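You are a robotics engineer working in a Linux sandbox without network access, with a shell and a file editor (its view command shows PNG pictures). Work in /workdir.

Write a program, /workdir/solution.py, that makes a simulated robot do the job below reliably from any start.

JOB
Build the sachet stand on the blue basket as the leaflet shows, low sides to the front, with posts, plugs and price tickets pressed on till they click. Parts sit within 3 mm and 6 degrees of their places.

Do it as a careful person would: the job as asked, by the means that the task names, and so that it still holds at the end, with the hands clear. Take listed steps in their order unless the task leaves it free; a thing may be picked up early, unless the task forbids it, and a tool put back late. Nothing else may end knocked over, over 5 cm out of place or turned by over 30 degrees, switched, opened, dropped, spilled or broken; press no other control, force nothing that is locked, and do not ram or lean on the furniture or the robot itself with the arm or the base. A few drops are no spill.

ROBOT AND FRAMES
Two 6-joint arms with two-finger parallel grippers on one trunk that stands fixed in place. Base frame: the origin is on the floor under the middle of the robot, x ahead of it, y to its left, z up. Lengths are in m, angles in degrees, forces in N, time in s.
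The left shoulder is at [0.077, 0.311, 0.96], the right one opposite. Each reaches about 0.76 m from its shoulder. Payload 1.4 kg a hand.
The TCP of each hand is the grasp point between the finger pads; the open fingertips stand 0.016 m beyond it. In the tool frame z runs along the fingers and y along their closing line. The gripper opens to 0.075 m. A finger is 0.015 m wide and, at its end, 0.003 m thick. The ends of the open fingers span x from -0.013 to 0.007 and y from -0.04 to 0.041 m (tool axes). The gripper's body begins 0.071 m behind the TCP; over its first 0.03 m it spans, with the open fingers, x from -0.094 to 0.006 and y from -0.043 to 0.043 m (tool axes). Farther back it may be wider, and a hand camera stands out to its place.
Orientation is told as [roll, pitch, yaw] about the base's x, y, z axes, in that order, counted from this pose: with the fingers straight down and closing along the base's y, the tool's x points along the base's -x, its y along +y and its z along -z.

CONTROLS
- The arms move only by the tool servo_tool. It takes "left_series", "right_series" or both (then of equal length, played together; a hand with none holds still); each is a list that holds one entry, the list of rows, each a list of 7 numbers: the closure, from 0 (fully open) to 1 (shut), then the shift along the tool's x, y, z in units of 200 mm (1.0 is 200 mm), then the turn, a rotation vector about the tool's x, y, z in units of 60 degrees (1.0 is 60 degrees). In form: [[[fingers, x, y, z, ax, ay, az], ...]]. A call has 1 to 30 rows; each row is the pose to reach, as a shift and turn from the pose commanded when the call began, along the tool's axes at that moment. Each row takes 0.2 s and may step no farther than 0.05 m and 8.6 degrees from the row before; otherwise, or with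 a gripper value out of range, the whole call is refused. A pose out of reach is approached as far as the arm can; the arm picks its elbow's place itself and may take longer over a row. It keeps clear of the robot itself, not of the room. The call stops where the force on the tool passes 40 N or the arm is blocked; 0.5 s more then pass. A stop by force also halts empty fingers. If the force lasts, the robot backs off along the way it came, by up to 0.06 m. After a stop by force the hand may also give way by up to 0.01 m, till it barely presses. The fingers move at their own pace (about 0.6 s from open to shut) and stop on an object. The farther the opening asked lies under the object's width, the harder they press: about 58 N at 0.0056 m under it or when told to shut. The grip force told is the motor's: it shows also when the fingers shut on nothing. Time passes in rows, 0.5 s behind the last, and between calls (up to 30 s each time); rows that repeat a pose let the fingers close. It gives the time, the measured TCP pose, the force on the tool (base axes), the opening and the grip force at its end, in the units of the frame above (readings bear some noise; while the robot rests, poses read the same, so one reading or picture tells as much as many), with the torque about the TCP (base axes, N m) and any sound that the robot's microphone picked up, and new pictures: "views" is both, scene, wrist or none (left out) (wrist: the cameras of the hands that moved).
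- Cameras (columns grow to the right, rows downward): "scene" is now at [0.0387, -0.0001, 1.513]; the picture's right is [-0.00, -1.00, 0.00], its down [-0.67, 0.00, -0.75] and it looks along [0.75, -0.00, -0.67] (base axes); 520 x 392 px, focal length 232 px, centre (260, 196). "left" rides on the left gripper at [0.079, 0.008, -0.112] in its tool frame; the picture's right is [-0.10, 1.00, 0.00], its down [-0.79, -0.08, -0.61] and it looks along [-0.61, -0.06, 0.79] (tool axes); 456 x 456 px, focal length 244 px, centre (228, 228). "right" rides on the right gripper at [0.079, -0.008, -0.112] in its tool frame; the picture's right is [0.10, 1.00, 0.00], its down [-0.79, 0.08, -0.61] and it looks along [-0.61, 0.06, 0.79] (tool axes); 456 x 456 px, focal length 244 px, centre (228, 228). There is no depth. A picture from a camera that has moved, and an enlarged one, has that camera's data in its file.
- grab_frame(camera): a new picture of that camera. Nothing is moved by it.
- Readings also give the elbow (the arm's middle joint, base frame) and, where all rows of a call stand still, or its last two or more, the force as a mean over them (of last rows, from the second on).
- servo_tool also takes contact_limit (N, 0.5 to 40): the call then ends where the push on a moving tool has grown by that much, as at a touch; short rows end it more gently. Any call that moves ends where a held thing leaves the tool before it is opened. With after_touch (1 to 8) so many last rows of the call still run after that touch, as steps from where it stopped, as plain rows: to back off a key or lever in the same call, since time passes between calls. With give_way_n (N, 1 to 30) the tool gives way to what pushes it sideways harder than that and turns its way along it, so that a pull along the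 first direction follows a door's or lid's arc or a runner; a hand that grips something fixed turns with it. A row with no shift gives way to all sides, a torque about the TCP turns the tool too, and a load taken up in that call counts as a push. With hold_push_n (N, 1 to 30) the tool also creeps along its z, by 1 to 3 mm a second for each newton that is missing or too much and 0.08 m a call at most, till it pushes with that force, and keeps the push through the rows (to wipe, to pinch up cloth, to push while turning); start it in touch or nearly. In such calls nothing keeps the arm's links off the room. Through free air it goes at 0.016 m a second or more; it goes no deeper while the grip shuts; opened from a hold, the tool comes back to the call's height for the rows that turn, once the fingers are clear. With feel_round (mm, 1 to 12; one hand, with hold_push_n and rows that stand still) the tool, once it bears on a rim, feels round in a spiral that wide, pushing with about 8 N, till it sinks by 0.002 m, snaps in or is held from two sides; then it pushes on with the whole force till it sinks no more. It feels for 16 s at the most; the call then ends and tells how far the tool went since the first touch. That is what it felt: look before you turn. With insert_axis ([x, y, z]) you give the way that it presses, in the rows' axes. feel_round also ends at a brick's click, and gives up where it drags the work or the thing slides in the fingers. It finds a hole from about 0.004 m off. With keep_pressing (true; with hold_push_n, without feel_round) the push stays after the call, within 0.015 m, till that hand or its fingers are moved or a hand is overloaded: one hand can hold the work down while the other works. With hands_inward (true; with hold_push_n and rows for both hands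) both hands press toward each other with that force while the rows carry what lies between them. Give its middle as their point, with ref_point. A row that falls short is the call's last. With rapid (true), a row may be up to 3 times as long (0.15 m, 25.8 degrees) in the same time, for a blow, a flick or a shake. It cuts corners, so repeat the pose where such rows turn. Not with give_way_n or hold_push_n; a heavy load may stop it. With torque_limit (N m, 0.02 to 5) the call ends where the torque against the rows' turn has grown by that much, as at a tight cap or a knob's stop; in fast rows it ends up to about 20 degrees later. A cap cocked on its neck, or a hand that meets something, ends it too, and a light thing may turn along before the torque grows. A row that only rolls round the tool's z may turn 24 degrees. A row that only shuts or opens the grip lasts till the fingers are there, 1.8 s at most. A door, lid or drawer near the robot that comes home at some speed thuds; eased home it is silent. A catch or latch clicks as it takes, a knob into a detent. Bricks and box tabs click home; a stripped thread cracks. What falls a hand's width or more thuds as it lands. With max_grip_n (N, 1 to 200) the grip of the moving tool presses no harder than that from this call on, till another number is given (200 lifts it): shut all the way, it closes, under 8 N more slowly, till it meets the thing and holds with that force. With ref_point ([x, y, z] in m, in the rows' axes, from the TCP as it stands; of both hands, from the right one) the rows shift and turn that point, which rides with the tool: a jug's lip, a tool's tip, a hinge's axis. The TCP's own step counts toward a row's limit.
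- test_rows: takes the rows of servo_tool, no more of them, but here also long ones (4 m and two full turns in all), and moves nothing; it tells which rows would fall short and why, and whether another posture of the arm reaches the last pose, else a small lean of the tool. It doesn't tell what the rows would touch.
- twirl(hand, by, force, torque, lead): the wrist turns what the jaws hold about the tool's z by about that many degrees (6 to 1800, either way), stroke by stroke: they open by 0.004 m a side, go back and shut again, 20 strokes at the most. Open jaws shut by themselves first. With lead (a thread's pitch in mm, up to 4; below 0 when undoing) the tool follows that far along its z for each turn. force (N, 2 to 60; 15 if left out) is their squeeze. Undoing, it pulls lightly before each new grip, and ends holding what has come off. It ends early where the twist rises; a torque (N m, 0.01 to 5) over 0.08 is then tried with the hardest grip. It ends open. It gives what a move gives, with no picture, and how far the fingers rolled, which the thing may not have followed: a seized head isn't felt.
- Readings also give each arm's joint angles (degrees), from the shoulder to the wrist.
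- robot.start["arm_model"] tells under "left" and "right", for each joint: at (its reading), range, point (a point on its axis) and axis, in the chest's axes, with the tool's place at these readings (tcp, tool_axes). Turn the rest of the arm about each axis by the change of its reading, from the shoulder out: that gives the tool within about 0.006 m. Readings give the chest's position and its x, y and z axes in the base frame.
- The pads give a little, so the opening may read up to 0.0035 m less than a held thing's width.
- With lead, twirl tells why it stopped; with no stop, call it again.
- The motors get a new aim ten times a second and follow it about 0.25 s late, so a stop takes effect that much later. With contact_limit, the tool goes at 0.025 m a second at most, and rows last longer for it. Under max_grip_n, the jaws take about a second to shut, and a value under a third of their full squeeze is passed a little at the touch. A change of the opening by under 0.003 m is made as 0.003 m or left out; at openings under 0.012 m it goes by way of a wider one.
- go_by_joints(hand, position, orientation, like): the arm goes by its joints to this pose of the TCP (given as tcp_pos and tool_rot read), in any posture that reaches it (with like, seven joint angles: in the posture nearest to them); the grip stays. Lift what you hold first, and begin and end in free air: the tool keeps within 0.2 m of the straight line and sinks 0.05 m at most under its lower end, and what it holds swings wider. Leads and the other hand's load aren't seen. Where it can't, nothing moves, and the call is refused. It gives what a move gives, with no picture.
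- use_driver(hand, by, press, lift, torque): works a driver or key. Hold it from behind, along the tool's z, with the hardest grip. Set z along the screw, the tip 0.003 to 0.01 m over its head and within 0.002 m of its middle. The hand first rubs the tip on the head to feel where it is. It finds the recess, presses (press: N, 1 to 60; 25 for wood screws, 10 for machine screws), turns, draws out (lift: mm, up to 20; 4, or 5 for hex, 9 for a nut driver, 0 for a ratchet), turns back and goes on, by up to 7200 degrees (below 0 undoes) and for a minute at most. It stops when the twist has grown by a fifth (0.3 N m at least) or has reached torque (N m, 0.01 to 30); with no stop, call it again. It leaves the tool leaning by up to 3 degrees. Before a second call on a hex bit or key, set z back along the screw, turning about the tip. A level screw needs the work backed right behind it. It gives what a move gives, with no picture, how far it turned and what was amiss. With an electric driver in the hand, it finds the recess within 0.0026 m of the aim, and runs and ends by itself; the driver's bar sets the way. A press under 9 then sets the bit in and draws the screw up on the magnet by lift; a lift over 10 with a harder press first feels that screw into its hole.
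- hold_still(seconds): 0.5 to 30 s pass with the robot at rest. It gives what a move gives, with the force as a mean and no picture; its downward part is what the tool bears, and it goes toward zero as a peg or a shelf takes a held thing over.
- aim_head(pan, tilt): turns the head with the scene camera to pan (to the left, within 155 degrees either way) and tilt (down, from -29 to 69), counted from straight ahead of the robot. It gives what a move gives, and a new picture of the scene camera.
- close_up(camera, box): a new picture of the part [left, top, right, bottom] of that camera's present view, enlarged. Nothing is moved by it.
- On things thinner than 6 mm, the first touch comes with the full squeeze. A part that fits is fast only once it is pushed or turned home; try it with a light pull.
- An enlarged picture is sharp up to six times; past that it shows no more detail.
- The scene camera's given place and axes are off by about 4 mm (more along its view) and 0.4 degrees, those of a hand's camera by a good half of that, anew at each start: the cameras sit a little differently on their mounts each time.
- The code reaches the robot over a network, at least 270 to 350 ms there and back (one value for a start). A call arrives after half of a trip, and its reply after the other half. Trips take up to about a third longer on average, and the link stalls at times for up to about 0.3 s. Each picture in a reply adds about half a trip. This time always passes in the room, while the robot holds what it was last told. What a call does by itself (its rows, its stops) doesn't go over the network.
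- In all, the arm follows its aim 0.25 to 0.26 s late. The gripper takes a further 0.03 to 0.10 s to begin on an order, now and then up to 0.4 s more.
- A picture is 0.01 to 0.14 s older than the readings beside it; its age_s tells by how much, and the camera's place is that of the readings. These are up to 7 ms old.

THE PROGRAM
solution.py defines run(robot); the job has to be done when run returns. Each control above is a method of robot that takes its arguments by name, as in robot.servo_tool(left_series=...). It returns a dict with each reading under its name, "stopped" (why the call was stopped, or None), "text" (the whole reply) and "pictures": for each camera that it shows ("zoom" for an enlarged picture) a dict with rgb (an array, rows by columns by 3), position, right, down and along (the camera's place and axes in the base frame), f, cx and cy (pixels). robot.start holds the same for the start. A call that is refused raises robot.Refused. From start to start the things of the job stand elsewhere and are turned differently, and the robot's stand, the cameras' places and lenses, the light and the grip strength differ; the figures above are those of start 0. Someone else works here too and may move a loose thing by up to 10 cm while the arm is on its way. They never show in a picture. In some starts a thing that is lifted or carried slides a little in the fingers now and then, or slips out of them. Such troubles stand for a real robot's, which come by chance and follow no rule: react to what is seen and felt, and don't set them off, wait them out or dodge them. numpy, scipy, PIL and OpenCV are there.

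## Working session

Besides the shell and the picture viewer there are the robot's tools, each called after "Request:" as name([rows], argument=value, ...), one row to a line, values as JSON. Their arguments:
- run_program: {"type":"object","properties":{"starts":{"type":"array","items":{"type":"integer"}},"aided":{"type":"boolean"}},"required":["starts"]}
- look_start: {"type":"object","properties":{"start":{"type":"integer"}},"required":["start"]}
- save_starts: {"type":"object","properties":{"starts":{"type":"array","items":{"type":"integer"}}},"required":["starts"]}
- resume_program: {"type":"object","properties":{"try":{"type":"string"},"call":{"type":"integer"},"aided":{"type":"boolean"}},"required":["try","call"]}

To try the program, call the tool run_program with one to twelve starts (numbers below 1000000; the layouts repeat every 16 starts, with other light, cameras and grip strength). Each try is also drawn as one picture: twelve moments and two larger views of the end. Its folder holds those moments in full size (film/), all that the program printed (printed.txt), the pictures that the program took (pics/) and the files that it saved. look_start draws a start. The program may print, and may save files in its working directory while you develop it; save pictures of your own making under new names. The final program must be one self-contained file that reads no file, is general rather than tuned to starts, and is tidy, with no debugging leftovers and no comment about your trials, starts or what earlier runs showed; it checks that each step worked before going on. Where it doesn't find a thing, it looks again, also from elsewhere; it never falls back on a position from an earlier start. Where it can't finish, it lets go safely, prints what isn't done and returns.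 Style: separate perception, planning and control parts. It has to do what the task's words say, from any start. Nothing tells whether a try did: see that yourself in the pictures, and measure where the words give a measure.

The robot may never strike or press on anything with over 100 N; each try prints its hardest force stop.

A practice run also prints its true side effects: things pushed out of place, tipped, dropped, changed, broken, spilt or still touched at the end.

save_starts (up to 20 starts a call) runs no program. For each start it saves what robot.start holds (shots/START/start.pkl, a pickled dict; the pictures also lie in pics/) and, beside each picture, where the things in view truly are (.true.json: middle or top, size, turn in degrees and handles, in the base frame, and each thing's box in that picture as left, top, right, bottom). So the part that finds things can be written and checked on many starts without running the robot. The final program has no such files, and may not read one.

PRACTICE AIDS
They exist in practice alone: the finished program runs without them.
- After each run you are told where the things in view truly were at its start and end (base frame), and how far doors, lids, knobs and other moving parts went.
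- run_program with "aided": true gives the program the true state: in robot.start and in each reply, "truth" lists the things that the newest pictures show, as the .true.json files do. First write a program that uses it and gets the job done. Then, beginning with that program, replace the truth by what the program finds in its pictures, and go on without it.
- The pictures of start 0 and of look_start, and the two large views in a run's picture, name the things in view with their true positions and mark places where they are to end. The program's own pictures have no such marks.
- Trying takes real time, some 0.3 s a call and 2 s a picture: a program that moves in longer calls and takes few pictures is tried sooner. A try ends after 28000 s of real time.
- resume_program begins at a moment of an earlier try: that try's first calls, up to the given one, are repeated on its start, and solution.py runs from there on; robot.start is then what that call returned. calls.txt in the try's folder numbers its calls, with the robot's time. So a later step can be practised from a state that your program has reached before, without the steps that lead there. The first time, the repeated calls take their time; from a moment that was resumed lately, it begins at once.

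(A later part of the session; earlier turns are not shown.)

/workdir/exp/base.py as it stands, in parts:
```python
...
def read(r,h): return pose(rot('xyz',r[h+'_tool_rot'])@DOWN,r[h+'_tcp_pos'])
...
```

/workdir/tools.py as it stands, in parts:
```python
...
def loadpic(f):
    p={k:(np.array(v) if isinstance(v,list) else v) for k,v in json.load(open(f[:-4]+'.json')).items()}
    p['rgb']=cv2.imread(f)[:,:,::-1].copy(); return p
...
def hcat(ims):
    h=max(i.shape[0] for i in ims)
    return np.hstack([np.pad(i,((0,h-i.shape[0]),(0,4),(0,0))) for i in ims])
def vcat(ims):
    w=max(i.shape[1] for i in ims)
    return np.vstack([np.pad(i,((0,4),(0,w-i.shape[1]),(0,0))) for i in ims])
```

View /workdir/pics/m.png

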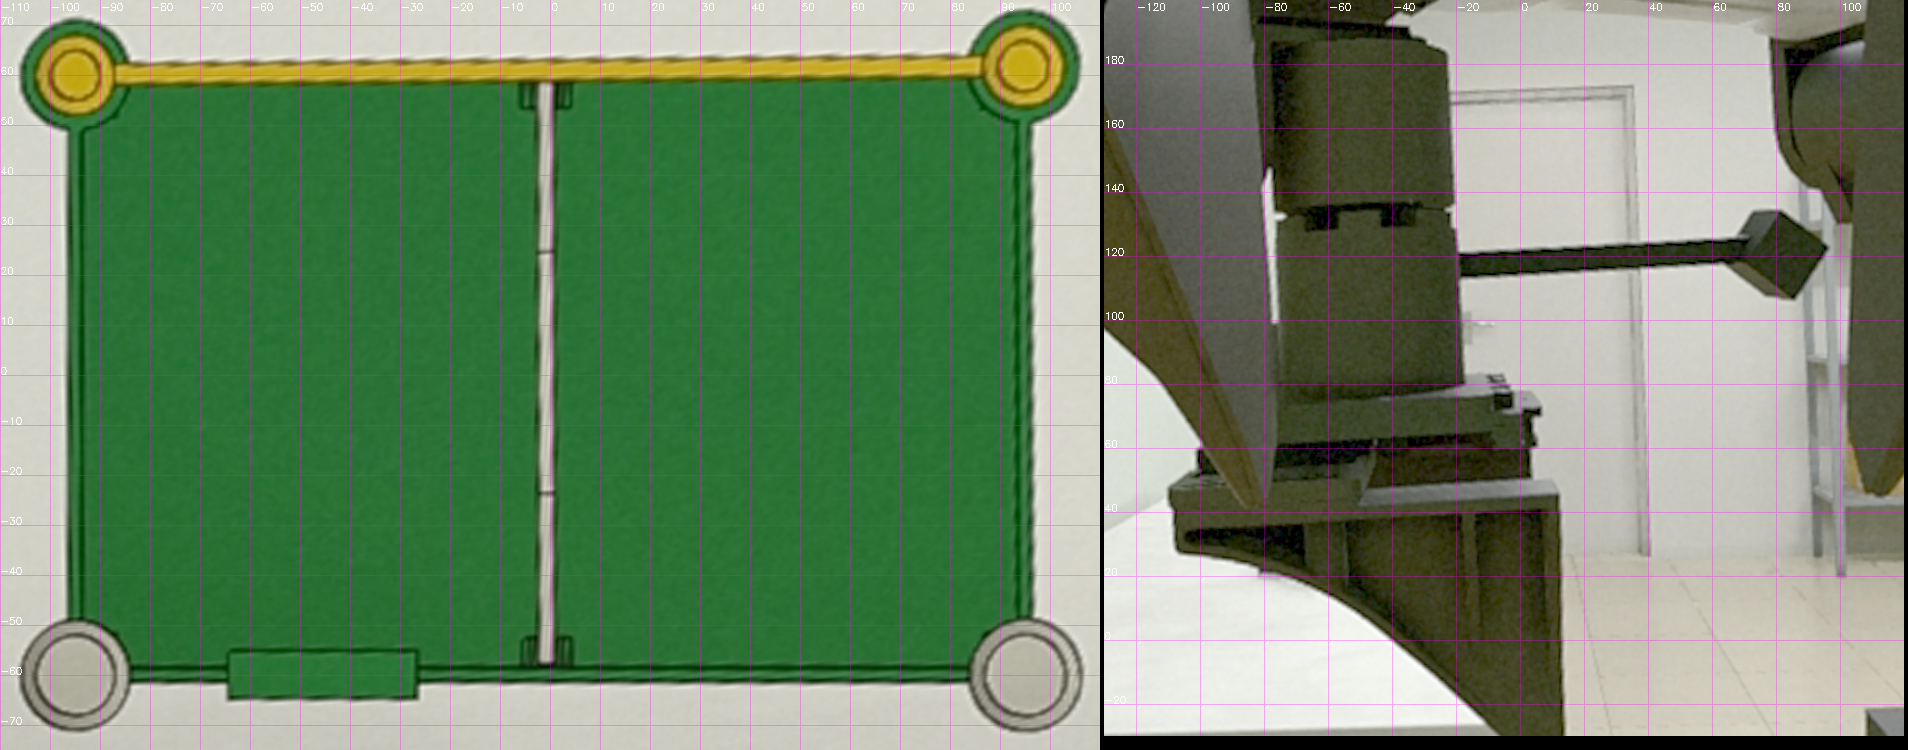

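```bash
cd /workdir; cat > src/00_head.py <<'E'
"""Builds the three-tier sachet stand with two soft, roughly calibrated arms.

Parts of this file: geometry, models, perception, planning, control, the job.
Poses are 4x4 matrices in metres; the shapes of things are written in millimetres.
"""
import itertools

import cv2
import numpy as np
from scipy.spatial import ConvexHull
from scipy.spatial.transform import Rotation

MM = 1e-3
DEG = np.pi / 180
TABLE_Z = 0.74
HANDS = ("left", "right")


# ======================================================================================
# Geometry
# ======================================================================================

FINGERS_DOWN = np.diag([-1.0, 1.0, -1.0])
UP = np.array([0.0, 0.0, 1.0])


def pose(rotation=None, position=(0, 0, 0)):
    T = np.eye(4)
    T[:3, 3] = position
    if rotation is not None:
        T[:3, :3] = rotation
    return T


def shift_mm(x=0.0, y=0.0, z=0.0):
    return pose(None, np.array([x, y, z]) * MM)


def inv(T):
    return pose(T[:3, :3].T, -T[:3, :3].T @ T[:3, 3])


def apply(T, points):
    return np.asarray(points) @ T[:3, :3].T + T[:3, 3]


def turn(axis, degrees):
    i, j = {"x": (1, 2), "y": (2, 0), "z": (0, 1)}[axis]
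    R = np.eye(3)
    R[i, i] = R[j, j] = np.cos(degrees * DEG)
    R[j, i] = np.sin(degrees * DEG)
    R[i, j] = -R[j, i]
    return R


def from_vector(v):
    """Pose from (shift, rotation vector)."""
    return pose(Rotation.from_rotvec(v[3:]).as_matrix(), v[:3])


def to_vector(T):
    return np.r_[T[:3, 3], Rotation.from_matrix(T[:3, :3]).as_rotvec()]


def between(A, B, share):
    return A @ from_vector(share * to_vector(inv(A) @ B))


def unit(v):
    return v / np.maximum(np.linalg.norm(v, axis=-1, keepdims=True), 1e-12)


def on_table(x, y, yaw):
    return pose(turn("z", yaw), (x, y, TABLE_Z))


def yaw_of(T):
    return np.arctan2(T[1, 0], T[0, 0]) / DEG


def lean_of(T):
    return np.arccos(np.clip(T[2, 2], -1, 1)) / DEG


def tool_axes(heading, tilt, roll=0.0):
    """Tool axes with the fingers tilted from straight down toward a heading."""
    return turn("z", heading) @ turn("y", -tilt) @ FINGERS_DOWN @ turn("z", roll)


def spread(mm, degrees):
    """Covariance of a pose in its own axes; each argument is one number or three."""
    return np.diag(np.r_[np.ones(3) * mm * MM, np.ones(3) * degrees * DEG] ** 2 + 1e-14)


class Frame:
    """A pose that rides on a parent frame, with the solids that ride on it."""

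    def __init__(self, name, solids=(), local=None, parent=None):
        self.name, self.solids, self.parent = name, list(solids), parent
        self.local = np.eye(4) if local is None else local

    @property
    def world(self):
        return self.local if self.parent is None else self.parent.world @ self.local

    def put(self, world):
        self.local = world.copy() if self.parent is None else inv(self.parent.world) @ world

    def attach(self, parent):
        world = self.world
        self.parent = parent
        self.put(world)

    def rides_on(self, other):
        return self is other or (self.parent is not None and self.parent.rides_on(other))


class Solid:
    """A convex piece of one colour. Only `traced` pieces are exact enough to be fitted."""

    def __init__(self, corners_mm, colour, traced=True):
        self.corners = np.asarray(corners_mm, float) * MM
        self.colour, self.traced = colour, traced
        hull = ConvexHull(self.corners)
        self.planes = np.unique(np.round(hull.equations, 7), axis=0)
        self.low, self.high = self.corners.min(0), self.corners.max(0)
        self.edges = sorted({
            tuple(sorted(np.delete(simplex, k)))
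            for face, simplex in enumerate(hull.simplices)
            for k, other in enumerate(hull.neighbors[face])
            if hull.equations[face, :3] @ hull.equations[other, :3] < 0.9999})

    def distance(self, points):
        """Lower bound of the distance of points from the solid; negative inside."""
        return (points @ self.planes[:, :3].T + self.planes[:, 3]).max(-1)

    def hit(self, eye, rays):
        """Distance along each ray to the solid (inf at a miss) and the normal there."""
        slope = rays @ self.planes[:, :3].T
        slope[np.abs(slope) < 1e-12] = 1e-12
        reach = -(self.planes[:, :3] @ eye + self.planes[:, 3]) / slope
        entries = np.where(slope < 0, reach, -np.inf)
        entry, leave = entries.max(1), np.where(slope > 0, reach, np.inf).min(1)
        return np.where((entry < leave) & (entry > 0), entry, np.inf), self.planes[entries.argmax(1), :3]

    def outline(self, eye, step):
        """Points and tangents of all lines that may show as edges from the eye."""
        return _joined([_line(self.corners[i], self.corners[j], step) for i, j in self.edges])


class Round(Solid):
    """An upright cylinder or blunt cone."""

    def __init__(self, x, y, bottom, top, colour, traced=True):
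        angles = np.arange(16) * np.pi / 8
        super().__init__([(x + r * np.cos(a), y + r * np.sin(a), z) for r, z in (bottom, top) for a in angles],
                         colour, traced)
        self.rings = [(np.array([x, y, z]) * MM, r * MM) for r, z in (bottom, top)]

    def outline(self, eye, step):
        (c0, r0), (c1, r1) = self.rings
        lines = [_circle(centre, r, step) for centre, r in self.rings]
        away = eye - c0
        cosine = (r0 + (r1 - r0) * away[2] / (c1[2] - c0[2])) / max(np.hypot(*away[:2]), 1e-9)
        if abs(cosine) < 1:
            for angle in np.arctan2(away[1], away[0]) + np.arccos(cosine) * np.array([-1, 1]):
                out = np.array([np.cos(angle), np.sin(angle), 0])
                lines.append(_line(c0 + r0 * out, c1 + r1 * out, step))
        return _joined(lines)


def _line(a, b, step):
    count = int(np.clip(round(np.linalg.norm(b - a) / step), 1, 40))
    return a + np.outer((np.arange(count) + 0.5) / count, b - a), np.tile(unit(b - a), (count, 1))


def _circle(centre, radius, step):
    count = int(np.clip(2 * np.pi * radius / step, 8, 48))
    a = np.arange(count) * 2 * np.pi / count
    return centre + radius * np.c_[np.cos(a), np.sin(a), 0 * a], np.c_[-np.sin(a), np.cos(a), 0 * a]


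def _joined(lines):
    return tuple(np.vstack(column) for column in zip(*lines))


def box(xs, ys, zs, colour, traced=True):
    return Solid(list(itertools.product(xs, ys, zs)), colour, traced)


def lathe(profile, colour, x=0.0, y=0.0):
    """Round pieces from a profile of (radius, height) points."""
    return [Round(x, y, a, b, colour) for a, b in zip(profile, profile[1:]) if b[1] > a[1]]


E
python3 - <<'E'
import cv2,numpy as np,glob
# colour statistics: chroma scatter for several starts / cameras
out=[]
for c in ['scene','right']:
  row=[]
  for i in [0,1,5,8,12,13]:
    im=cv2.GaussianBlur(cv2.imread(f'shots/{i}/pics/000_{c}.png')[:,:,::-1].astype(np.float32),(0,0),0.6).reshape(-1,3)
    ch=im/(im.sum(1,keepdims=True)+1e-6)
    a=(ch[:,0]-ch[:,2])*0.866;b=ch[:,1]-0.5*(ch[:,0]+ch[:,2])
    P=np.zeros((300,300,3),np.uint8); m=im.max(1)>50
    P[np.clip(170-b[m]*190,0,299).astype(int),np.clip(130+a[m]*190,0,299).astype(int)]=im[m][:,::-1]
    row.append(P)
  out.append(np.hstack(row))
cv2.imwrite('pics/m.png',np.vstack(out))
def s(f,pts):
    im=cv2.blur(cv2.imread(f)[:,:,::-1],(3,3))
    for n,(x,y) in pts.items(): print(n,im[int(y),int(x)],end='; ')
    print()
s('runs/003_start11/pics/010_zoom.png',dict(table=(480,350),blue=(260,240),blueside=(130,340),yellow=(110,80),wood=(250,105),woodside=(200,127),shadow=(104,250)))
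s('runs/003_start11/pics/014_zoom.png',dict(table=(300,260),plug=(400,90),plugside=(395,112),div=(141,90),divtop=(147,90),wood=(425,130),wood2=(170,140)))
s('runs/004_start11/pics/009_zoom.png',dict(table=(300,60),plug=(130,70),plugside=(130,10),div=(220,195),div2=(120,240),wood=(230,118),wood2=(230,160),finger=(50,420),blue=(50,310),floor=(430,300)))
s('runs/003_start11/pics/009_zoom.png',dict(red=(180,180),redside=(262,265)))
s('runs/003_start11/pics/011_zoom.png',dict(g=(300,190),gside=(165,245)))
E
```

```text
table [142 130 102]; blue [ 17  77 139]; blueside [11 44 78]; yellow [143 108   2]; wood [133 100  45]; woodside [75 53  8]; shadow [58 52 26]; 
table [158 145 114]; plug [198 192 177]; plugside [102  89  69]; div [123 113  85]; divtop [210 207 188]; wood [145 113  62]; wood2 [113  86  43]; 
table [119 112  82]; plug [157 159 143]; plugside [144 144 129]; div [130 126 111]; div2 [124 120 104]; wood [72 51  6]; wood2 [91 63 10]; finger [29 29 14]; blue [ 11  60 113]; floor [108 113  95]; 
red [153  29   7]; redside [113  25   3]; 
g [ 30 122  51]; gside [15 70 11]; 
```

View /workdir/pics/m.png

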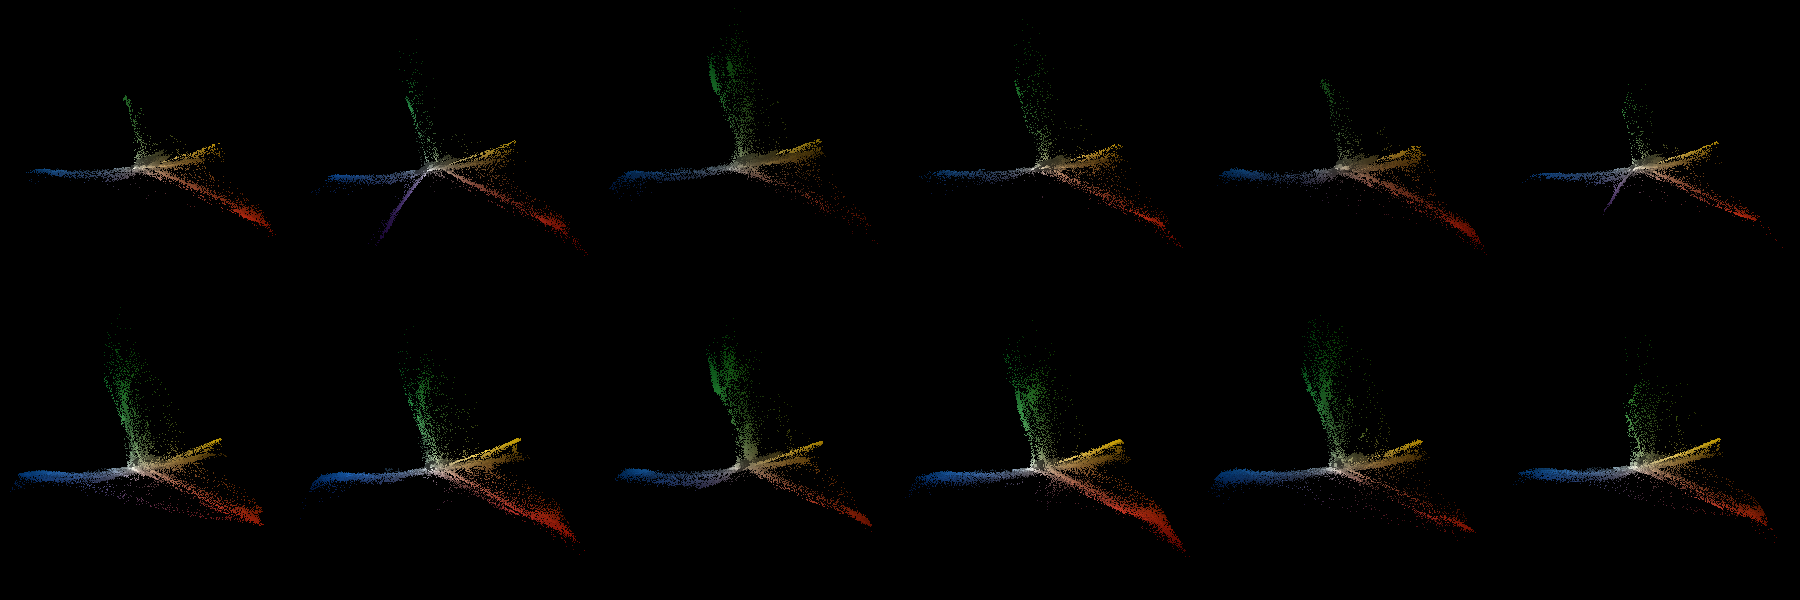

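```bash
cd /workdir; python3 - <<'E'
s=open('src/00_head.py').read()
s=s.replace('''    def hit(self, eye, rays):
        """Distance along each ray to the solid (inf at a miss) and the normal there."""
        slope = rays @ self.planes[:, :3].T
        slope[np.abs(slope) < 1e-12] = 1e-12
        reach = -(self.planes[:, :3] @ eye + self.planes[:, 3]) / slope''','''    def hit(self, eye, rays, shrink):
        """Distance along each ray to the solid (inf at a miss) and the normal there."""
        slope = rays @ self.planes[:, :3].T + 1e-13
        reach = -(self.planes[:, :3] @ eye + self.planes[:, 3] + shrink) / slope''')
s=s.replace('''    def outline(self, eye, step):
        (c0, r0), (c1, r1) = self.rings''','''    def hit(self, eye, rays, shrink):
        (c0, r0), (c1, r1) = self.rings
        start, height = eye - c0, c1[2] - c0[2]
        flare = (r1 - r0) / height
        radius = r0 - shrink + flare * start[2]
        a = rays[:, 0] ** 2 + rays[:, 1] ** 2 - (flare * rays[:, 2]) ** 2 + 1e-13
        b = rays[:, :2] @ start[:2] - flare * rays[:, 2] * radius
        c = start[:2] @ start[:2] - radius ** 2
        ends = (np.array([[shrink], [height - shrink]]) - start[2]) / (rays[:, 2] + 1e-13)
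        near, far = ends.min(0), ends.max(0)
        on_end = a * near ** 2 + 2 * b * near + c <= 0
        root = b * b - a * c
        side = (-b - np.sqrt(np.abs(root))) / a
        reach = np.where(on_end, near, np.where((root > 0) & (side > near) & (side < far), side, np.inf))
        normals = unit(np.c_[unit(start[:2] + side[:, None] * rays[:, :2]), np.full(len(rays), -flare)])
        normals[on_end] = UP * np.sign(start[2])
        return np.where(reach > 0, reach, np.inf), normals

    def outline(self, eye, step):
        (c0, r0), (c1, r1) = self.rings''')
open('src/00_head.py','w').write(s)
E
cat > src/10_models.py <<'E'
# ======================================================================================
# Models. Origins lie in the middle of a thing's foot; x points to its back, y to its left.
# ======================================================================================

CORNERS = {"rear left": (60, 95), "rear right": (60, -95), "front left": (-60, 95), "front right": (-60, -95)}
SOCKET_TOP = 44.0
PEG = 12.0


def basket(colour):
    solids = [box((-61.5, 61.5), (-96.5, 96.5), (0, 3), colour)]
    for xs, ys, top in (((58.5, 61.5), (-85, 85), 40), ((-61.5, -58.5), (-85, 85), 26),
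                        ((-50, 50), (93.5, 96.5), 40), ((-50, 50), (-96.5, -93.5), 40)):
        solids += [box(xs, ys, (3, 8), colour), box(xs, ys, (8, top - 6), colour, False),
                   box(xs, ys, (top - 6, top), colour)]
    for x, y in CORNERS.values():
        solids += lathe([(11, 0), (11, SOCKET_TOP)], colour, x, y)
    return solids


def post(colour):
    return lathe([(4, 0), (6, 2), (6, 12), (9, 12), (9, 70), (5, 70), (5, 77), (2.5, 81)], colour)


def plug():
    return lathe([(4, 0), (6, 2), (6, 12), (11, 12), (11, 30), (8, 33)], "white")


def ticket(colour):
    return [box((-5, 5), (-19, 19), (18, 34), colour), box((-5, -2), (-19, 19), (0, 18), colour),
            box((2, 5), (-19, 19), (0, 18), colour)]


def divider():
    return [box((-57.5, 57.5), (-1.5, 1.5), (0, 30), "white"), box((-24, 24), (-1.5, 1.5), (30, 52), "white")]


def header():
    legs = [lathe([(3, 0), (5, 3), (5, 12), (8, 12), (8, 63), (5, 66)], "yellow", 0, y) for y in (-95, 95)]
    return legs[0] + legs[1] + [box((-2, 2), (-88, 88), (18, 60), "yellow")]


def post_rack():
    return [box((-42, 42), (-80, 80), (0, 20), "wood")]


def ticket_rack():
    return [box((-18, 18), (-85, 85), (0, 10), "wood"), box((-1.5, 1.5), (-80, 80), (10, 30), "wood")]


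def divider_rack():
    rails = [box((-38, 38), (y + side * 2, y + side * 6), (8, 22), "wood") for y in (-40, 0, 40) for side in (-1, 1)]
    return [box((-45, 45), (-60, 60), (0, 8), "wood")] + rails


def plug_rack():
    return [box((-22, 22), (-45, 45), (0, 20), "wood")]


def header_rack():
    return [box((-15, 15), (-110, 110), (0, 20), "wood")]


E
cat > src/20_perception.py <<'E'
# ======================================================================================
# Perception: the models' edges are matched with the edges in the pictures.
# ======================================================================================

COLOURS = ("blue", "red", "green", "yellow", "wood", "dark", "white", "plain")
BLUE, RED, GREEN, YELLOW, WOOD, DARK, WHITE, PLAIN = range(8)
TABLE_RGB = np.array([150.0, 137.0, 108.0])


def ramp(value, low, high):
    return np.clip((value - low) / (high - low), 0, 1)


def colour_fits(rgb):
    """How well white-balanced colours fit each of COLOURS, from 0 to 1, along a new first axis."""
    total = rgb.sum(-1)
    r, g, b = np.moveaxis(rgb, -1, 0) / (total + 20)
    brightest = rgb.max(-1)
    blue = ramp(b - r, 0.10, 0.25)
    red = ramp(r - g, 0.22, 0.38)
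    green = ramp(g - np.maximum(r, b), 0.08, 0.20)
    warm = ramp(r - g, 0.03, 0.07) * (1 - red)
    wood = ramp(r - b, 0.17, 0.25) * warm * ramp(brightest, 30, 45)
    yellow = ramp(g - b, 0.27, 0.35) * warm * ramp(brightest, 55, 85)
    grey = 1 - np.maximum.reduce([blue, red, green, ramp(r - b, 0.24, 0.36) * warm])
    dark = ramp(brightest, 75, 45) * grey
    white = ramp(r - b, 0.24, 0.15) * ramp(brightest, 50, 75) * grey
    plain = ramp(brightest, 35, 55) * grey
    return np.array([blue, red, green, yellow, wood, dark, white, plain], np.float32)


def camera_pose(picture):
    axes = np.column_stack([picture["right"], picture["down"], picture["along"]])
    return pose(Rotation.from_matrix(axes).as_matrix(), picture["position"])


class View:
    """A picture and the frame of the camera that took it."""

    def __init__(self, picture, camera, gain):
        self.rgb = (np.asarray(picture["rgb"]) * gain).astype(np.float32)
        self.camera, self.f = camera, picture["f"]
        self.centre = np.array([picture["cx"], picture["cy"]]) - 0.5
        self.size = np.array(self.rgb.shape[1::-1])
        self._maps = {}

    def project(self, points):
        local = apply(inv(self.camera.world), points)
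        depth = local[..., 2]
        return self.centre + self.f * local[..., :2] / np.maximum(depth, 1e-3)[..., None], depth

    def rays(self, pixels):
        local = np.c_[(pixels - self.centre) / self.f, np.ones(len(pixels))]
        return unit(local) @ self.camera.world[:3, :3].T

    def shows(self, pixels, border=0):
        return np.all((pixels >= border) & (pixels <= self.size - 1 - border), axis=-1)

    def sample(self, pixels):
        return cv2.remap(self.rgb, pixels.astype(np.float32), None, cv2.INTER_CUBIC, borderMode=cv2.BORDER_REPLICATE)

    def lookup(self, colours, pixels, blur):
        """Blurred fit of the given colours at the given pixels."""
        if 0 not in self._maps:
            self._maps[0] = colour_fits(cv2.GaussianBlur(self.rgb, (0, 0), 0.6))
        if blur not in self._maps:
            self._maps[blur] = np.array([cv2.GaussianBlur(m, (0, 0), blur) for m in self._maps[0]])
        at = np.clip(pixels + 0.5, 0, self.size - 1).astype(np.int32)
        return self._maps[blur][colours, at[..., 1], at[..., 0]]

    def cast(self, pixels, scene, shrink=0.0):
        """What the models put at these pixels: range, colour, normal and whether it is traced."""
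        rays, eye = self.rays(pixels), self.camera.world[:3, 3]
        reach, colours = np.full(len(rays), np.inf), np.full(len(rays), PLAIN)
        normals, traced = np.zeros_like(rays), np.ones(len(rays), bool)
        for body in scene:
            T = body.world
            start, local = apply(inv(T), eye), rays @ T[:3, :3]
            for solid in body.solids:
                offset = (solid.low + solid.high) / 2 - start
                clear = offset @ offset - np.sum((solid.high - solid.low) ** 2) / 4
                near = np.flatnonzero((local @ offset) ** 2 > clear)
                if len(near):
                    found, normal = solid.hit(start, local[near], shrink)
                    closer = found < reach[near]
                    near = near[closer]
                    reach[near], normals[near] = found[closer], normal[closer] @ T[:3, :3].T
                    colours[near], traced[near] = COLOURS.index(solid.colour), solid.traced
        return reach, colours, normals, traced


class Edges:
    """The edge points of one body that a view should show, with what lies on their two sides."""

    def __init__(self, view, body, scene, spacing=6.0):
        self.view, self.body = view, body
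        T, eye = body.world, view.camera.world[:3, 3]
        start = apply(inv(T), eye)
        points, tangents = _joined([
            s.outline(start, spacing * np.linalg.norm((s.low + s.high) / 2 - start) / view.f)
            for s in body.solids if s.traced])
        pixels, depth = view.project(apply(T, points))
        keep = np.flatnonzero(view.shows(pixels, 4) & (depth > 0.025))
        reach = view.cast(pixels[keep], scene, 0.05 * MM)[0]
        keep = keep[reach > np.linalg.norm(points[keep] - start, axis=1)]
        points, pixels = points[keep], pixels[keep]
        along = unit(view.project(apply(T, points + 1e-5 * tangents[keep]))[0] - pixels)
        across = along[:, ::-1] * [1, -1]
        probes = pixels + np.array([-2.2, -0.15, 0.15, 2.2])[:, None, None] * across
        reach, colours, normals, traced = (
            a.reshape(4, len(pixels), *a.shape[1:]) for a in view.cast(probes.reshape(-1, 2), scene))
        rise = normals[2, :, 2] - normals[1, :, 2]
        clean = (colours[0] == colours[1]) & (colours[2] == colours[3])
        clean &= ~((colours == DARK) & ~traced).any(0)
        shaded = (np.abs(rise) > 0.6) & traced.all(0) & (colours[1] != DARK)
        shaded &= (np.abs(normals[0, :, 2] - normals[1, :, 2]) + np.abs(normals[3, :, 2] - normals[2, :, 2])) < 0.2
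        keep = clean & ((colours[1] != colours[2]) | shaded)
        self.points, self.pixels, self.across = points[keep], pixels[keep], across[keep]
        self.sides, self.solid_sides, self.rise = colours[1:3, keep], traced[1:3, keep], np.sign(rise[keep])

    def __len__(self):
        return len(self.points)

    def motion(self, frames):
        """Pixel motion (n, 2, 6 per frame) as each frame moves along and about its own axes."""
        camera = self.view.camera
        points = apply(self.body.world, self.points)
        x, y, z = apply(inv(camera.world), points).T
        one, zero = np.ones_like(x), np.zeros_like(x)
        lens = np.array([[one, zero, -x / z], [zero, one, -y / z]]) * self.view.f / z
        lens = lens.transpose(2, 0, 1) @ camera.world[:3, :3].T
        blocks = []
        for frame in frames:
            T = frame.world
            shift = (self.body.rides_on(frame) - camera.rides_on(frame)) * lens @ T[:3, :3]
            blocks += [shift, np.cross(apply(inv(T), points)[:, None], shift)]
        return np.concatenate(blocks, axis=2)

    def candidates(self, span, count=5):
        """Offsets across each edge point at which the picture has a fitting edge, and their merit."""
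        steps = np.arange(-np.ceil(span) - 4, np.ceil(span) + 4.1, 0.5)
        line = self.pixels[:, None] + steps[:, None] * self.across[:, None]
        along = self.across[:, None, ::-1] * [1, -1]
        profile = sum(self.view.sample(line + k * along) for k in (-1, 0, 1)) / 3
        profile = cv2.GaussianBlur(np.maximum(profile, 0), (7, 1), 1.1)
        slope = np.gradient(profile, axis=1) * 2
        strength = np.linalg.norm(slope, axis=2)
        fits, rows = colour_fits(profile), np.arange(len(self))
        merit = np.ones_like(strength)
        for colours, solid, offset in zip(self.sides, self.solid_sides, (4, -4)):
            fit = np.maximum(fits[colours, rows], fits[PLAIN] * ~solid[:, None])
            merit *= np.roll(fit, offset, axis=1)
        key = self.sides.min(0)
        step = np.roll(fits[key, rows], 4, axis=1) - np.roll(fits[key, rows], -4, axis=1)
        step *= np.where(key == self.sides[0], 1, -1)[:, None]
        shaded = self.sides[0] == self.sides[1]
        merit[shaded] *= 0.6 * (slope[shaded].sum(2) * self.rise[shaded, None] > 0)
        coloured = ~shaded & (key < WHITE) & (self.sides.max(0) != WOOD)
        merit[coloured] *= ramp(step[coloured], 0.1, 0.5)
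        peak = (strength > np.roll(strength, 1, axis=1)) & (strength >= np.roll(strength, -1, axis=1))
        merit *= peak * ramp(strength, 2.0, 9.0) * (np.abs(steps) <= span + 1)
        merit *= strength / (cv2.dilate(strength, np.ones((1, 11), np.uint8)) + 1e-6)
        best = np.clip(np.argsort(-merit, axis=1)[:, :count], 1, len(steps) - 2)
        before, at, after = (strength[rows[:, None], best + k] for k in (-1, 0, 1))
        fine = np.clip(0.25 * (after - before) / np.maximum(2 * at - before - after, 1e-6), -0.25, 0.25)
        return steps[best] + fine, merit[rows[:, None], best]


class Fit:
    """Moves frames so that the bodies' edges lie on those in the views.

    `loose` maps each frame that may move to the covariance of its present pose. Afterwards
    `covariance` holds what is left of it, and `support` tells how well a body was seen.
    """

    def __init__(self, views, bodies, scene, loose):
        self.views, self.bodies, self.scene = views, bodies, scene
        self.frames = list(loose)
        self.anchors = [frame.local.copy() for frame in self.frames]
        self.prior = np.zeros((6 * len(loose),) * 2)
        for k, covariance in enumerate(loose.values()):
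            self.prior[6 * k:6 * k + 6, 6 * k:6 * k + 6] = covariance
        self.posterior = self.prior
        self.matches = []

    def run(self, search=True):
        if search:
            self.search()
        for span in (9.0, 4.0, 2.5):
            self.refine(span)
        return self

    def covariance(self, frame):
        k = 6 * self.frames.index(frame)
        return self.posterior[k:k + 6, k:k + 6]

    def support(self, *bodies, view=None):
        """Share and number of the bodies' expected edge points that were found."""
        found = [hits for edges, hits in self.matches
                 if (not bodies or edges.body in bodies) and view in (None, edges.view)]
        found = np.concatenate(found) if found else np.zeros(0)
        return found.sum() / max(len(found), 1), int(found.sum())

    def undo(self):
        for frame, anchor in zip(self.frames, self.anchors):
            frame.local = anchor.copy()

    def _edges(self, spacing):
        found = [Edges(view, body, self.scene, spacing) for view in self.views for body in self.bodies]
        return [edges for edges in found if len(edges)]

    def _offset(self):
        return np.concatenate([to_vector(inv(a) @ f.local) for a, f in zip(self.anchors, self.frames)])

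    def _move(self, change):
        for frame, v in zip(self.frames, change.reshape(-1, 6)):
            frame.local = frame.local @ from_vector(v)

    def search(self, trials=900):
        """Coarse alignment: random poses are scored by the colours on both sides of the edges."""
        random = np.random.default_rng(0)
        groups = [(e, np.flatnonzero((e.sides[0] != e.sides[1]) & (e.sides.min(0) < WHITE))) for e in self._edges(8.0)]
        thin = 1 + sum(len(rows) for _, rows in groups) // 300
        groups = [(e, rows[::thin], e.motion(self.frames)[rows[::thin]]) for e, rows in groups if len(rows)]
        if not groups:
            return
        root = np.linalg.cholesky(self.prior)
        motion = np.concatenate([m for _, _, m in groups]).reshape(-1, len(root)) @ root
        _, gains, modes = np.linalg.svd(motion / np.sqrt(len(motion) / 2), full_matrices=False)
        gains, modes = gains[gains > 1.5], modes[gains > 1.5] @ root.T
        if not len(gains):
            return
        cloud = random.normal(size=(3 * trials, len(gains))) * random.uniform(0.3, 1.5, (3 * trials, 1))
        for blur in (8, 4, 4, 2, 2)[0 if gains[0] > 12 else 2:]:
            score, count = 0.0, 0
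            for edges, rows, moves in groups:
                at = edges.pixels[rows] + (cloud @ (moves @ modes.T).reshape(-1, len(gains)).T).reshape(-1, len(rows), 2)
                key = edges.sides[:, rows].min(0)
                out = edges.across[rows] * np.where(key == edges.sides[0, rows], blur, -blur)[:, None]
                score = score + (edges.view.lookup(key, at - out, blur) - edges.view.lookup(key, at + out, blur)).sum(1)
                count += len(rows)
            best = cloud[np.argsort(0.002 * (cloud ** 2).sum(1) - score / count)[:trials // 30]]
            jitter = random.normal(size=(trials, len(gains))) * np.minimum(0.45 * blur / gains, 0.5)
            cloud = np.vstack([best, np.repeat(best, 30, axis=0) + jitter])
        self._move(best[0] @ modes)

    def refine(self, span):
        """Robust least squares on the edges found within `span` pixels."""
        groups = self._edges(6.0)
        self.matches = []
        if not groups:
            return
        offsets, merit = (np.vstack(column) for column in zip(*(e.candidates(span) for e in groups)))
        J = np.vstack([np.einsum("ni,nij->nj", e.across, e.motion(self.frames)) for e in groups])
        floor = np.concatenate([
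            np.hypot(0.45, 0.12 * MM * e.view.f / e.view.project(apply(e.body.world, e.points))[1]) for e in groups])
        stiffness, offset = np.linalg.inv(self.prior), self._offset()
        change = np.zeros(len(offset))
        for width in np.geomspace(span / 2, 0.3, 12):
            sigma = np.hypot(width, floor)
            miss = (offsets - (J @ change)[:, None]) / sigma[:, None]
            belief = merit * np.exp(-0.5 * miss ** 2)
            total = belief.sum(1)
            weight = total / (total + 0.15) / (2 * sigma) ** 2
            wanted = (belief * offsets).sum(1) / (total + 1e-12)
            information = J.T @ (weight[:, None] * J) + stiffness
            change = np.linalg.solve(information, J.T @ (weight * wanted) - stiffness @ offset)
        self._move(change)
        self.posterior = np.linalg.inv(information)
        hits = ((np.abs(miss) < 2.2) & (merit > 0.08)).any(1)
        self.matches = list(zip(groups, np.split(hits, np.cumsum([len(e) for e in groups])[:-1])))


E
cat >> tools.py <<'E'
import glob,types,pickle,time
def lib(*files):
    m=types.ModuleType('sol'); import sys; sys.modules['sol']=m
    for f in files or sorted(glob.glob('/workdir/src/*.py')): exec(compile(open(f).read(),f,'exec'),m.__dict__)
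    return m
def overlay(S,fit,view,k=2,crop=None,gamma=0.8):
    im=(255*(np.clip(view.rgb,0,255)[:,:,::-1]/255)**gamma).astype(np.uint8)
    im=cv2.resize(im,None,fx=k,fy=k,interpolation=cv2.INTER_CUBIC)
    for e,h in fit.matches:
        if e.view is view:
            uv=(view.project(S.apply(e.body.world,e.points))[0]+0.5)*k-0.5
            for q,ok in zip(uv,h): cv2.circle(im,(int(q[0]*16),int(q[1]*16)),16,(255,255,0) if ok else (255,0,255),-1,cv2.LINE_AA,4)
    if crop: im=im[int(crop[1]*k):int(crop[3]*k),int(crop[0]*k):int(crop[2]*k)]
    return im
E
cat > exp/t1.py <<'E'
from tools import *
S=lib(*sorted(glob.glob('src/[012]0*.py'))); F=S.Frame
def world():
    W={}
    W['blue']=F('blue',S.basket('blue'),S.on_table(.609,-.071,3))
    W['red']=F('red',S.basket('red'),S.on_table(.736,.209,-14))
    W['green']=F('green',S.basket('green'),S.on_table(.678,-.356,-14))
    W['hr']=F('hr',S.header_rack(),S.on_table(.736,-.07,-1)); W['h']=F('h',S.header(),S.shift_mm(0,0,8),W['hr'])
    W['dr']=F('dr',S.divider_rack(),S.on_table(.466,-.27,-14))
    for y in(-40,0,40): W[f'd{y}']=F('d',S.divider(),S.shift_mm(0,y,8),W['dr'])
    W['tr']=F('tr',S.ticket_rack(),S.on_table(.4665,-.0465,7))
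    for y,c in((-58,'blue'),(0,'green'),(58,'red')): W['t'+c]=F('t',S.ticket(c),S.shift_mm(0,y,12),W['tr'])
    W['pr']=F('pr',S.post_rack(),S.on_table(.4975,.171,-12))
    for x,c in((-22,'blue'),(22,'red')):
        for y in(-60,-20,20,60): W[f'p{c}{y}']=F('p',S.post(c),S.shift_mm(x,y,8),W['pr'])
    W['gr']=F('gr',S.plug_rack(),S.on_table(.468,-.403,42))
    for y in(-25,25): W[f'g{y}']=F('g',S.plug(),S.shift_mm(0,y,8),W['gr'])
    return W
if __name__=='__main__':
    W=world(); out=[]
    for n,roots in((10,['blue','hr']),(12,['pr']),(13,['tr']),(14,['dr','gr'])):
        p=loadpic(f'runs/003_start11/pics/0{n}_zoom.png'); v=S.View(p,F('cam',local=S.camera_pose(p)),1.0)
        t=time.time()
        for r in roots:
            b=[x for x in W.values() if x.rides_on(W[r])]
            S.Fit([v],b,W.values(),{W[r]:S.spread([8,8,0],[0,0,6])}).run()
        b=[x for x in W.values() if any(x.rides_on(W[r]) for r in roots)]
        f=S.Fit([v],b,W.values(),{W[r]:S.spread([8,8,0],[0,0,6]) for r in roots}).run(False)
        print(n,time.time()-t,[(r,np.round(W[r].local[:3,3],4),round(S.yaw_of(W[r].local),1)) for r in roots],f.support())
        out.append(overlay(S,f,v,1.9))
    cv2.imwrite('pics/m.png',vcat([hcat(out[:2]),hcat(out[2:])[:480]]))
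E
PYTHONPATH=. python3 exp/t1.py
```

```text
Traceback (most recent call last):
  File "/workdir/exp/t1.py", line 1, in <module>
    from tools import *
  File "/workdir/tools.py", line 1, in <module>
    import numpy as np, cv2, json
ModuleNotFoundError: No module named 'cv2'
```

View /workdir/pics/m.png

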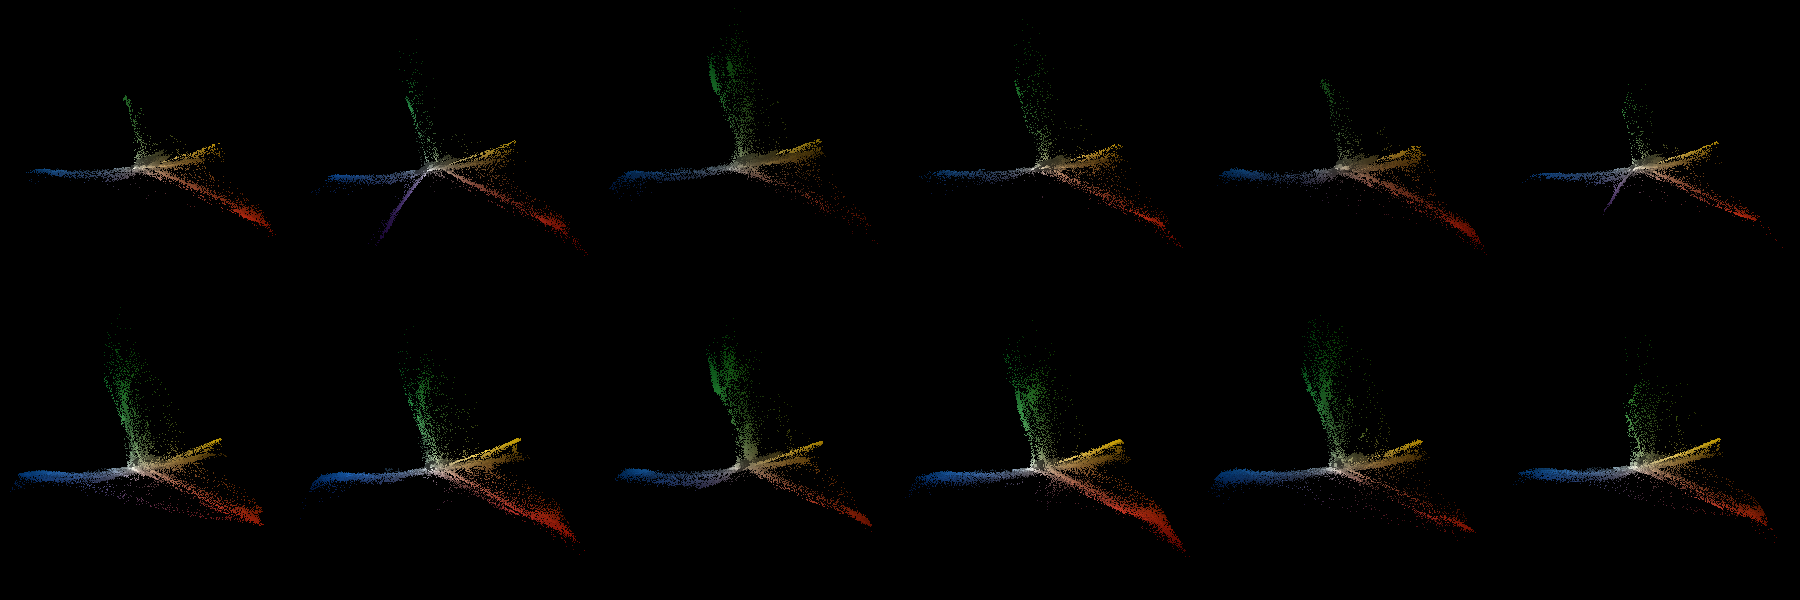

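```bash
cd /workdir; echo $PYTHONPATH; cat > py <<'E'
#!/bin/bash
OMP_NUM_THREADS=1 OPENBLAS_NUM_THREADS=1 PYTHONPATH=/workdir:/workdir/exp:$PYTHONPATH exec python3 "$@"
E
chmod +x py; ./py exp/t1.py
```

```text
10 0.5381200313568115 [('blue', array([ 0.6236, -0.0638,  0.74  ]), np.float64(2.8)), ('hr', array([ 0.754 , -0.0657,  0.74  ]), np.float64(-1.5))] (np.float64(0.48), 336)
12 0.6450040340423584 [('pr', array([0.5104, 0.1813, 0.74  ]), np.float64(-11.9))] (np.float64(0.6305637982195845), 425)
13 0.3997483253479004 [('tr', array([ 0.4755, -0.0393,  0.74  ]), np.float64(6.7))] (np.float64(0.5220994475138122), 189)
14 0.6072206497192383 [('dr', array([ 0.4737, -0.2648,  0.74  ]), np.float64(-14.0)), ('gr', array([ 0.4938, -0.4027,  0.74  ]), np.float64(36.7))] (np.float64(0.5493300852618758), 451)
```

```bash
cd /workdir; cat > exp/t2.py <<'E'
from t1 import *
W=world(); out=[]
P={n:loadpic(f'runs/003_start11/pics/{n:03d}_zoom.png') for n in range(8,15)}
cam=F('cam',local=S.camera_pose(P[8])); c0=cam.local.copy()
V={n:S.View(p,cam,1.0) for n,p in P.items()}
S.Fit([V[8]],[W[c] for c in('blue','red','green')],W.values(),{cam:S.spread(6,.5)}).run()
f=S.Fit([V[n] for n in(9,10,11)],[W[c] for c in('blue','red','green')],W.values(),{cam:S.spread(6,.5),**{W[c]:S.spread([.3,.3,0],[0,0,.3]) for c in('blue','red','green')}}).run(False)
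print(np.round(S.to_vector(S.inv(c0)@cam.local)*[1e3,1e3,1e3,57.3,57.3,57.3],2),f.support())
for n,roots in((10,['blue','hr']),(12,['pr']),(13,['tr']),(14,['dr','gr'])):
    v=V[n]
    if n==14: S.Fit([v],[x for x in W.values() if x.rides_on(W['gr'])],W.values(),{W['gr']:S.spread([8,8,0],[0,0,6])}).run()
    b=[x for x in W.values() if any(x.rides_on(W[r]) for r in roots)]
    f=S.Fit([v],b,W.values(),{W[r]:S.spread([.1,.1,0],[0,0,.2]) for r in roots}).run(False)
    out.append(overlay(S,f,v,1.9))
pickle.dump({k:w.local for k,w in W.items() if w.parent is None}|{'cam':cam.local},open('exp/w11.pkl','wb'))
cv2.imwrite('pics/m.png',vcat([hcat(out[:2])[:700],hcat(out[2:])[:480]]))
E
./py exp/t2.py
```

```text
[-5.58  1.52  6.81 -0.54  0.78 -0.47] (np.float64(0.6170212765957447), 957)
```

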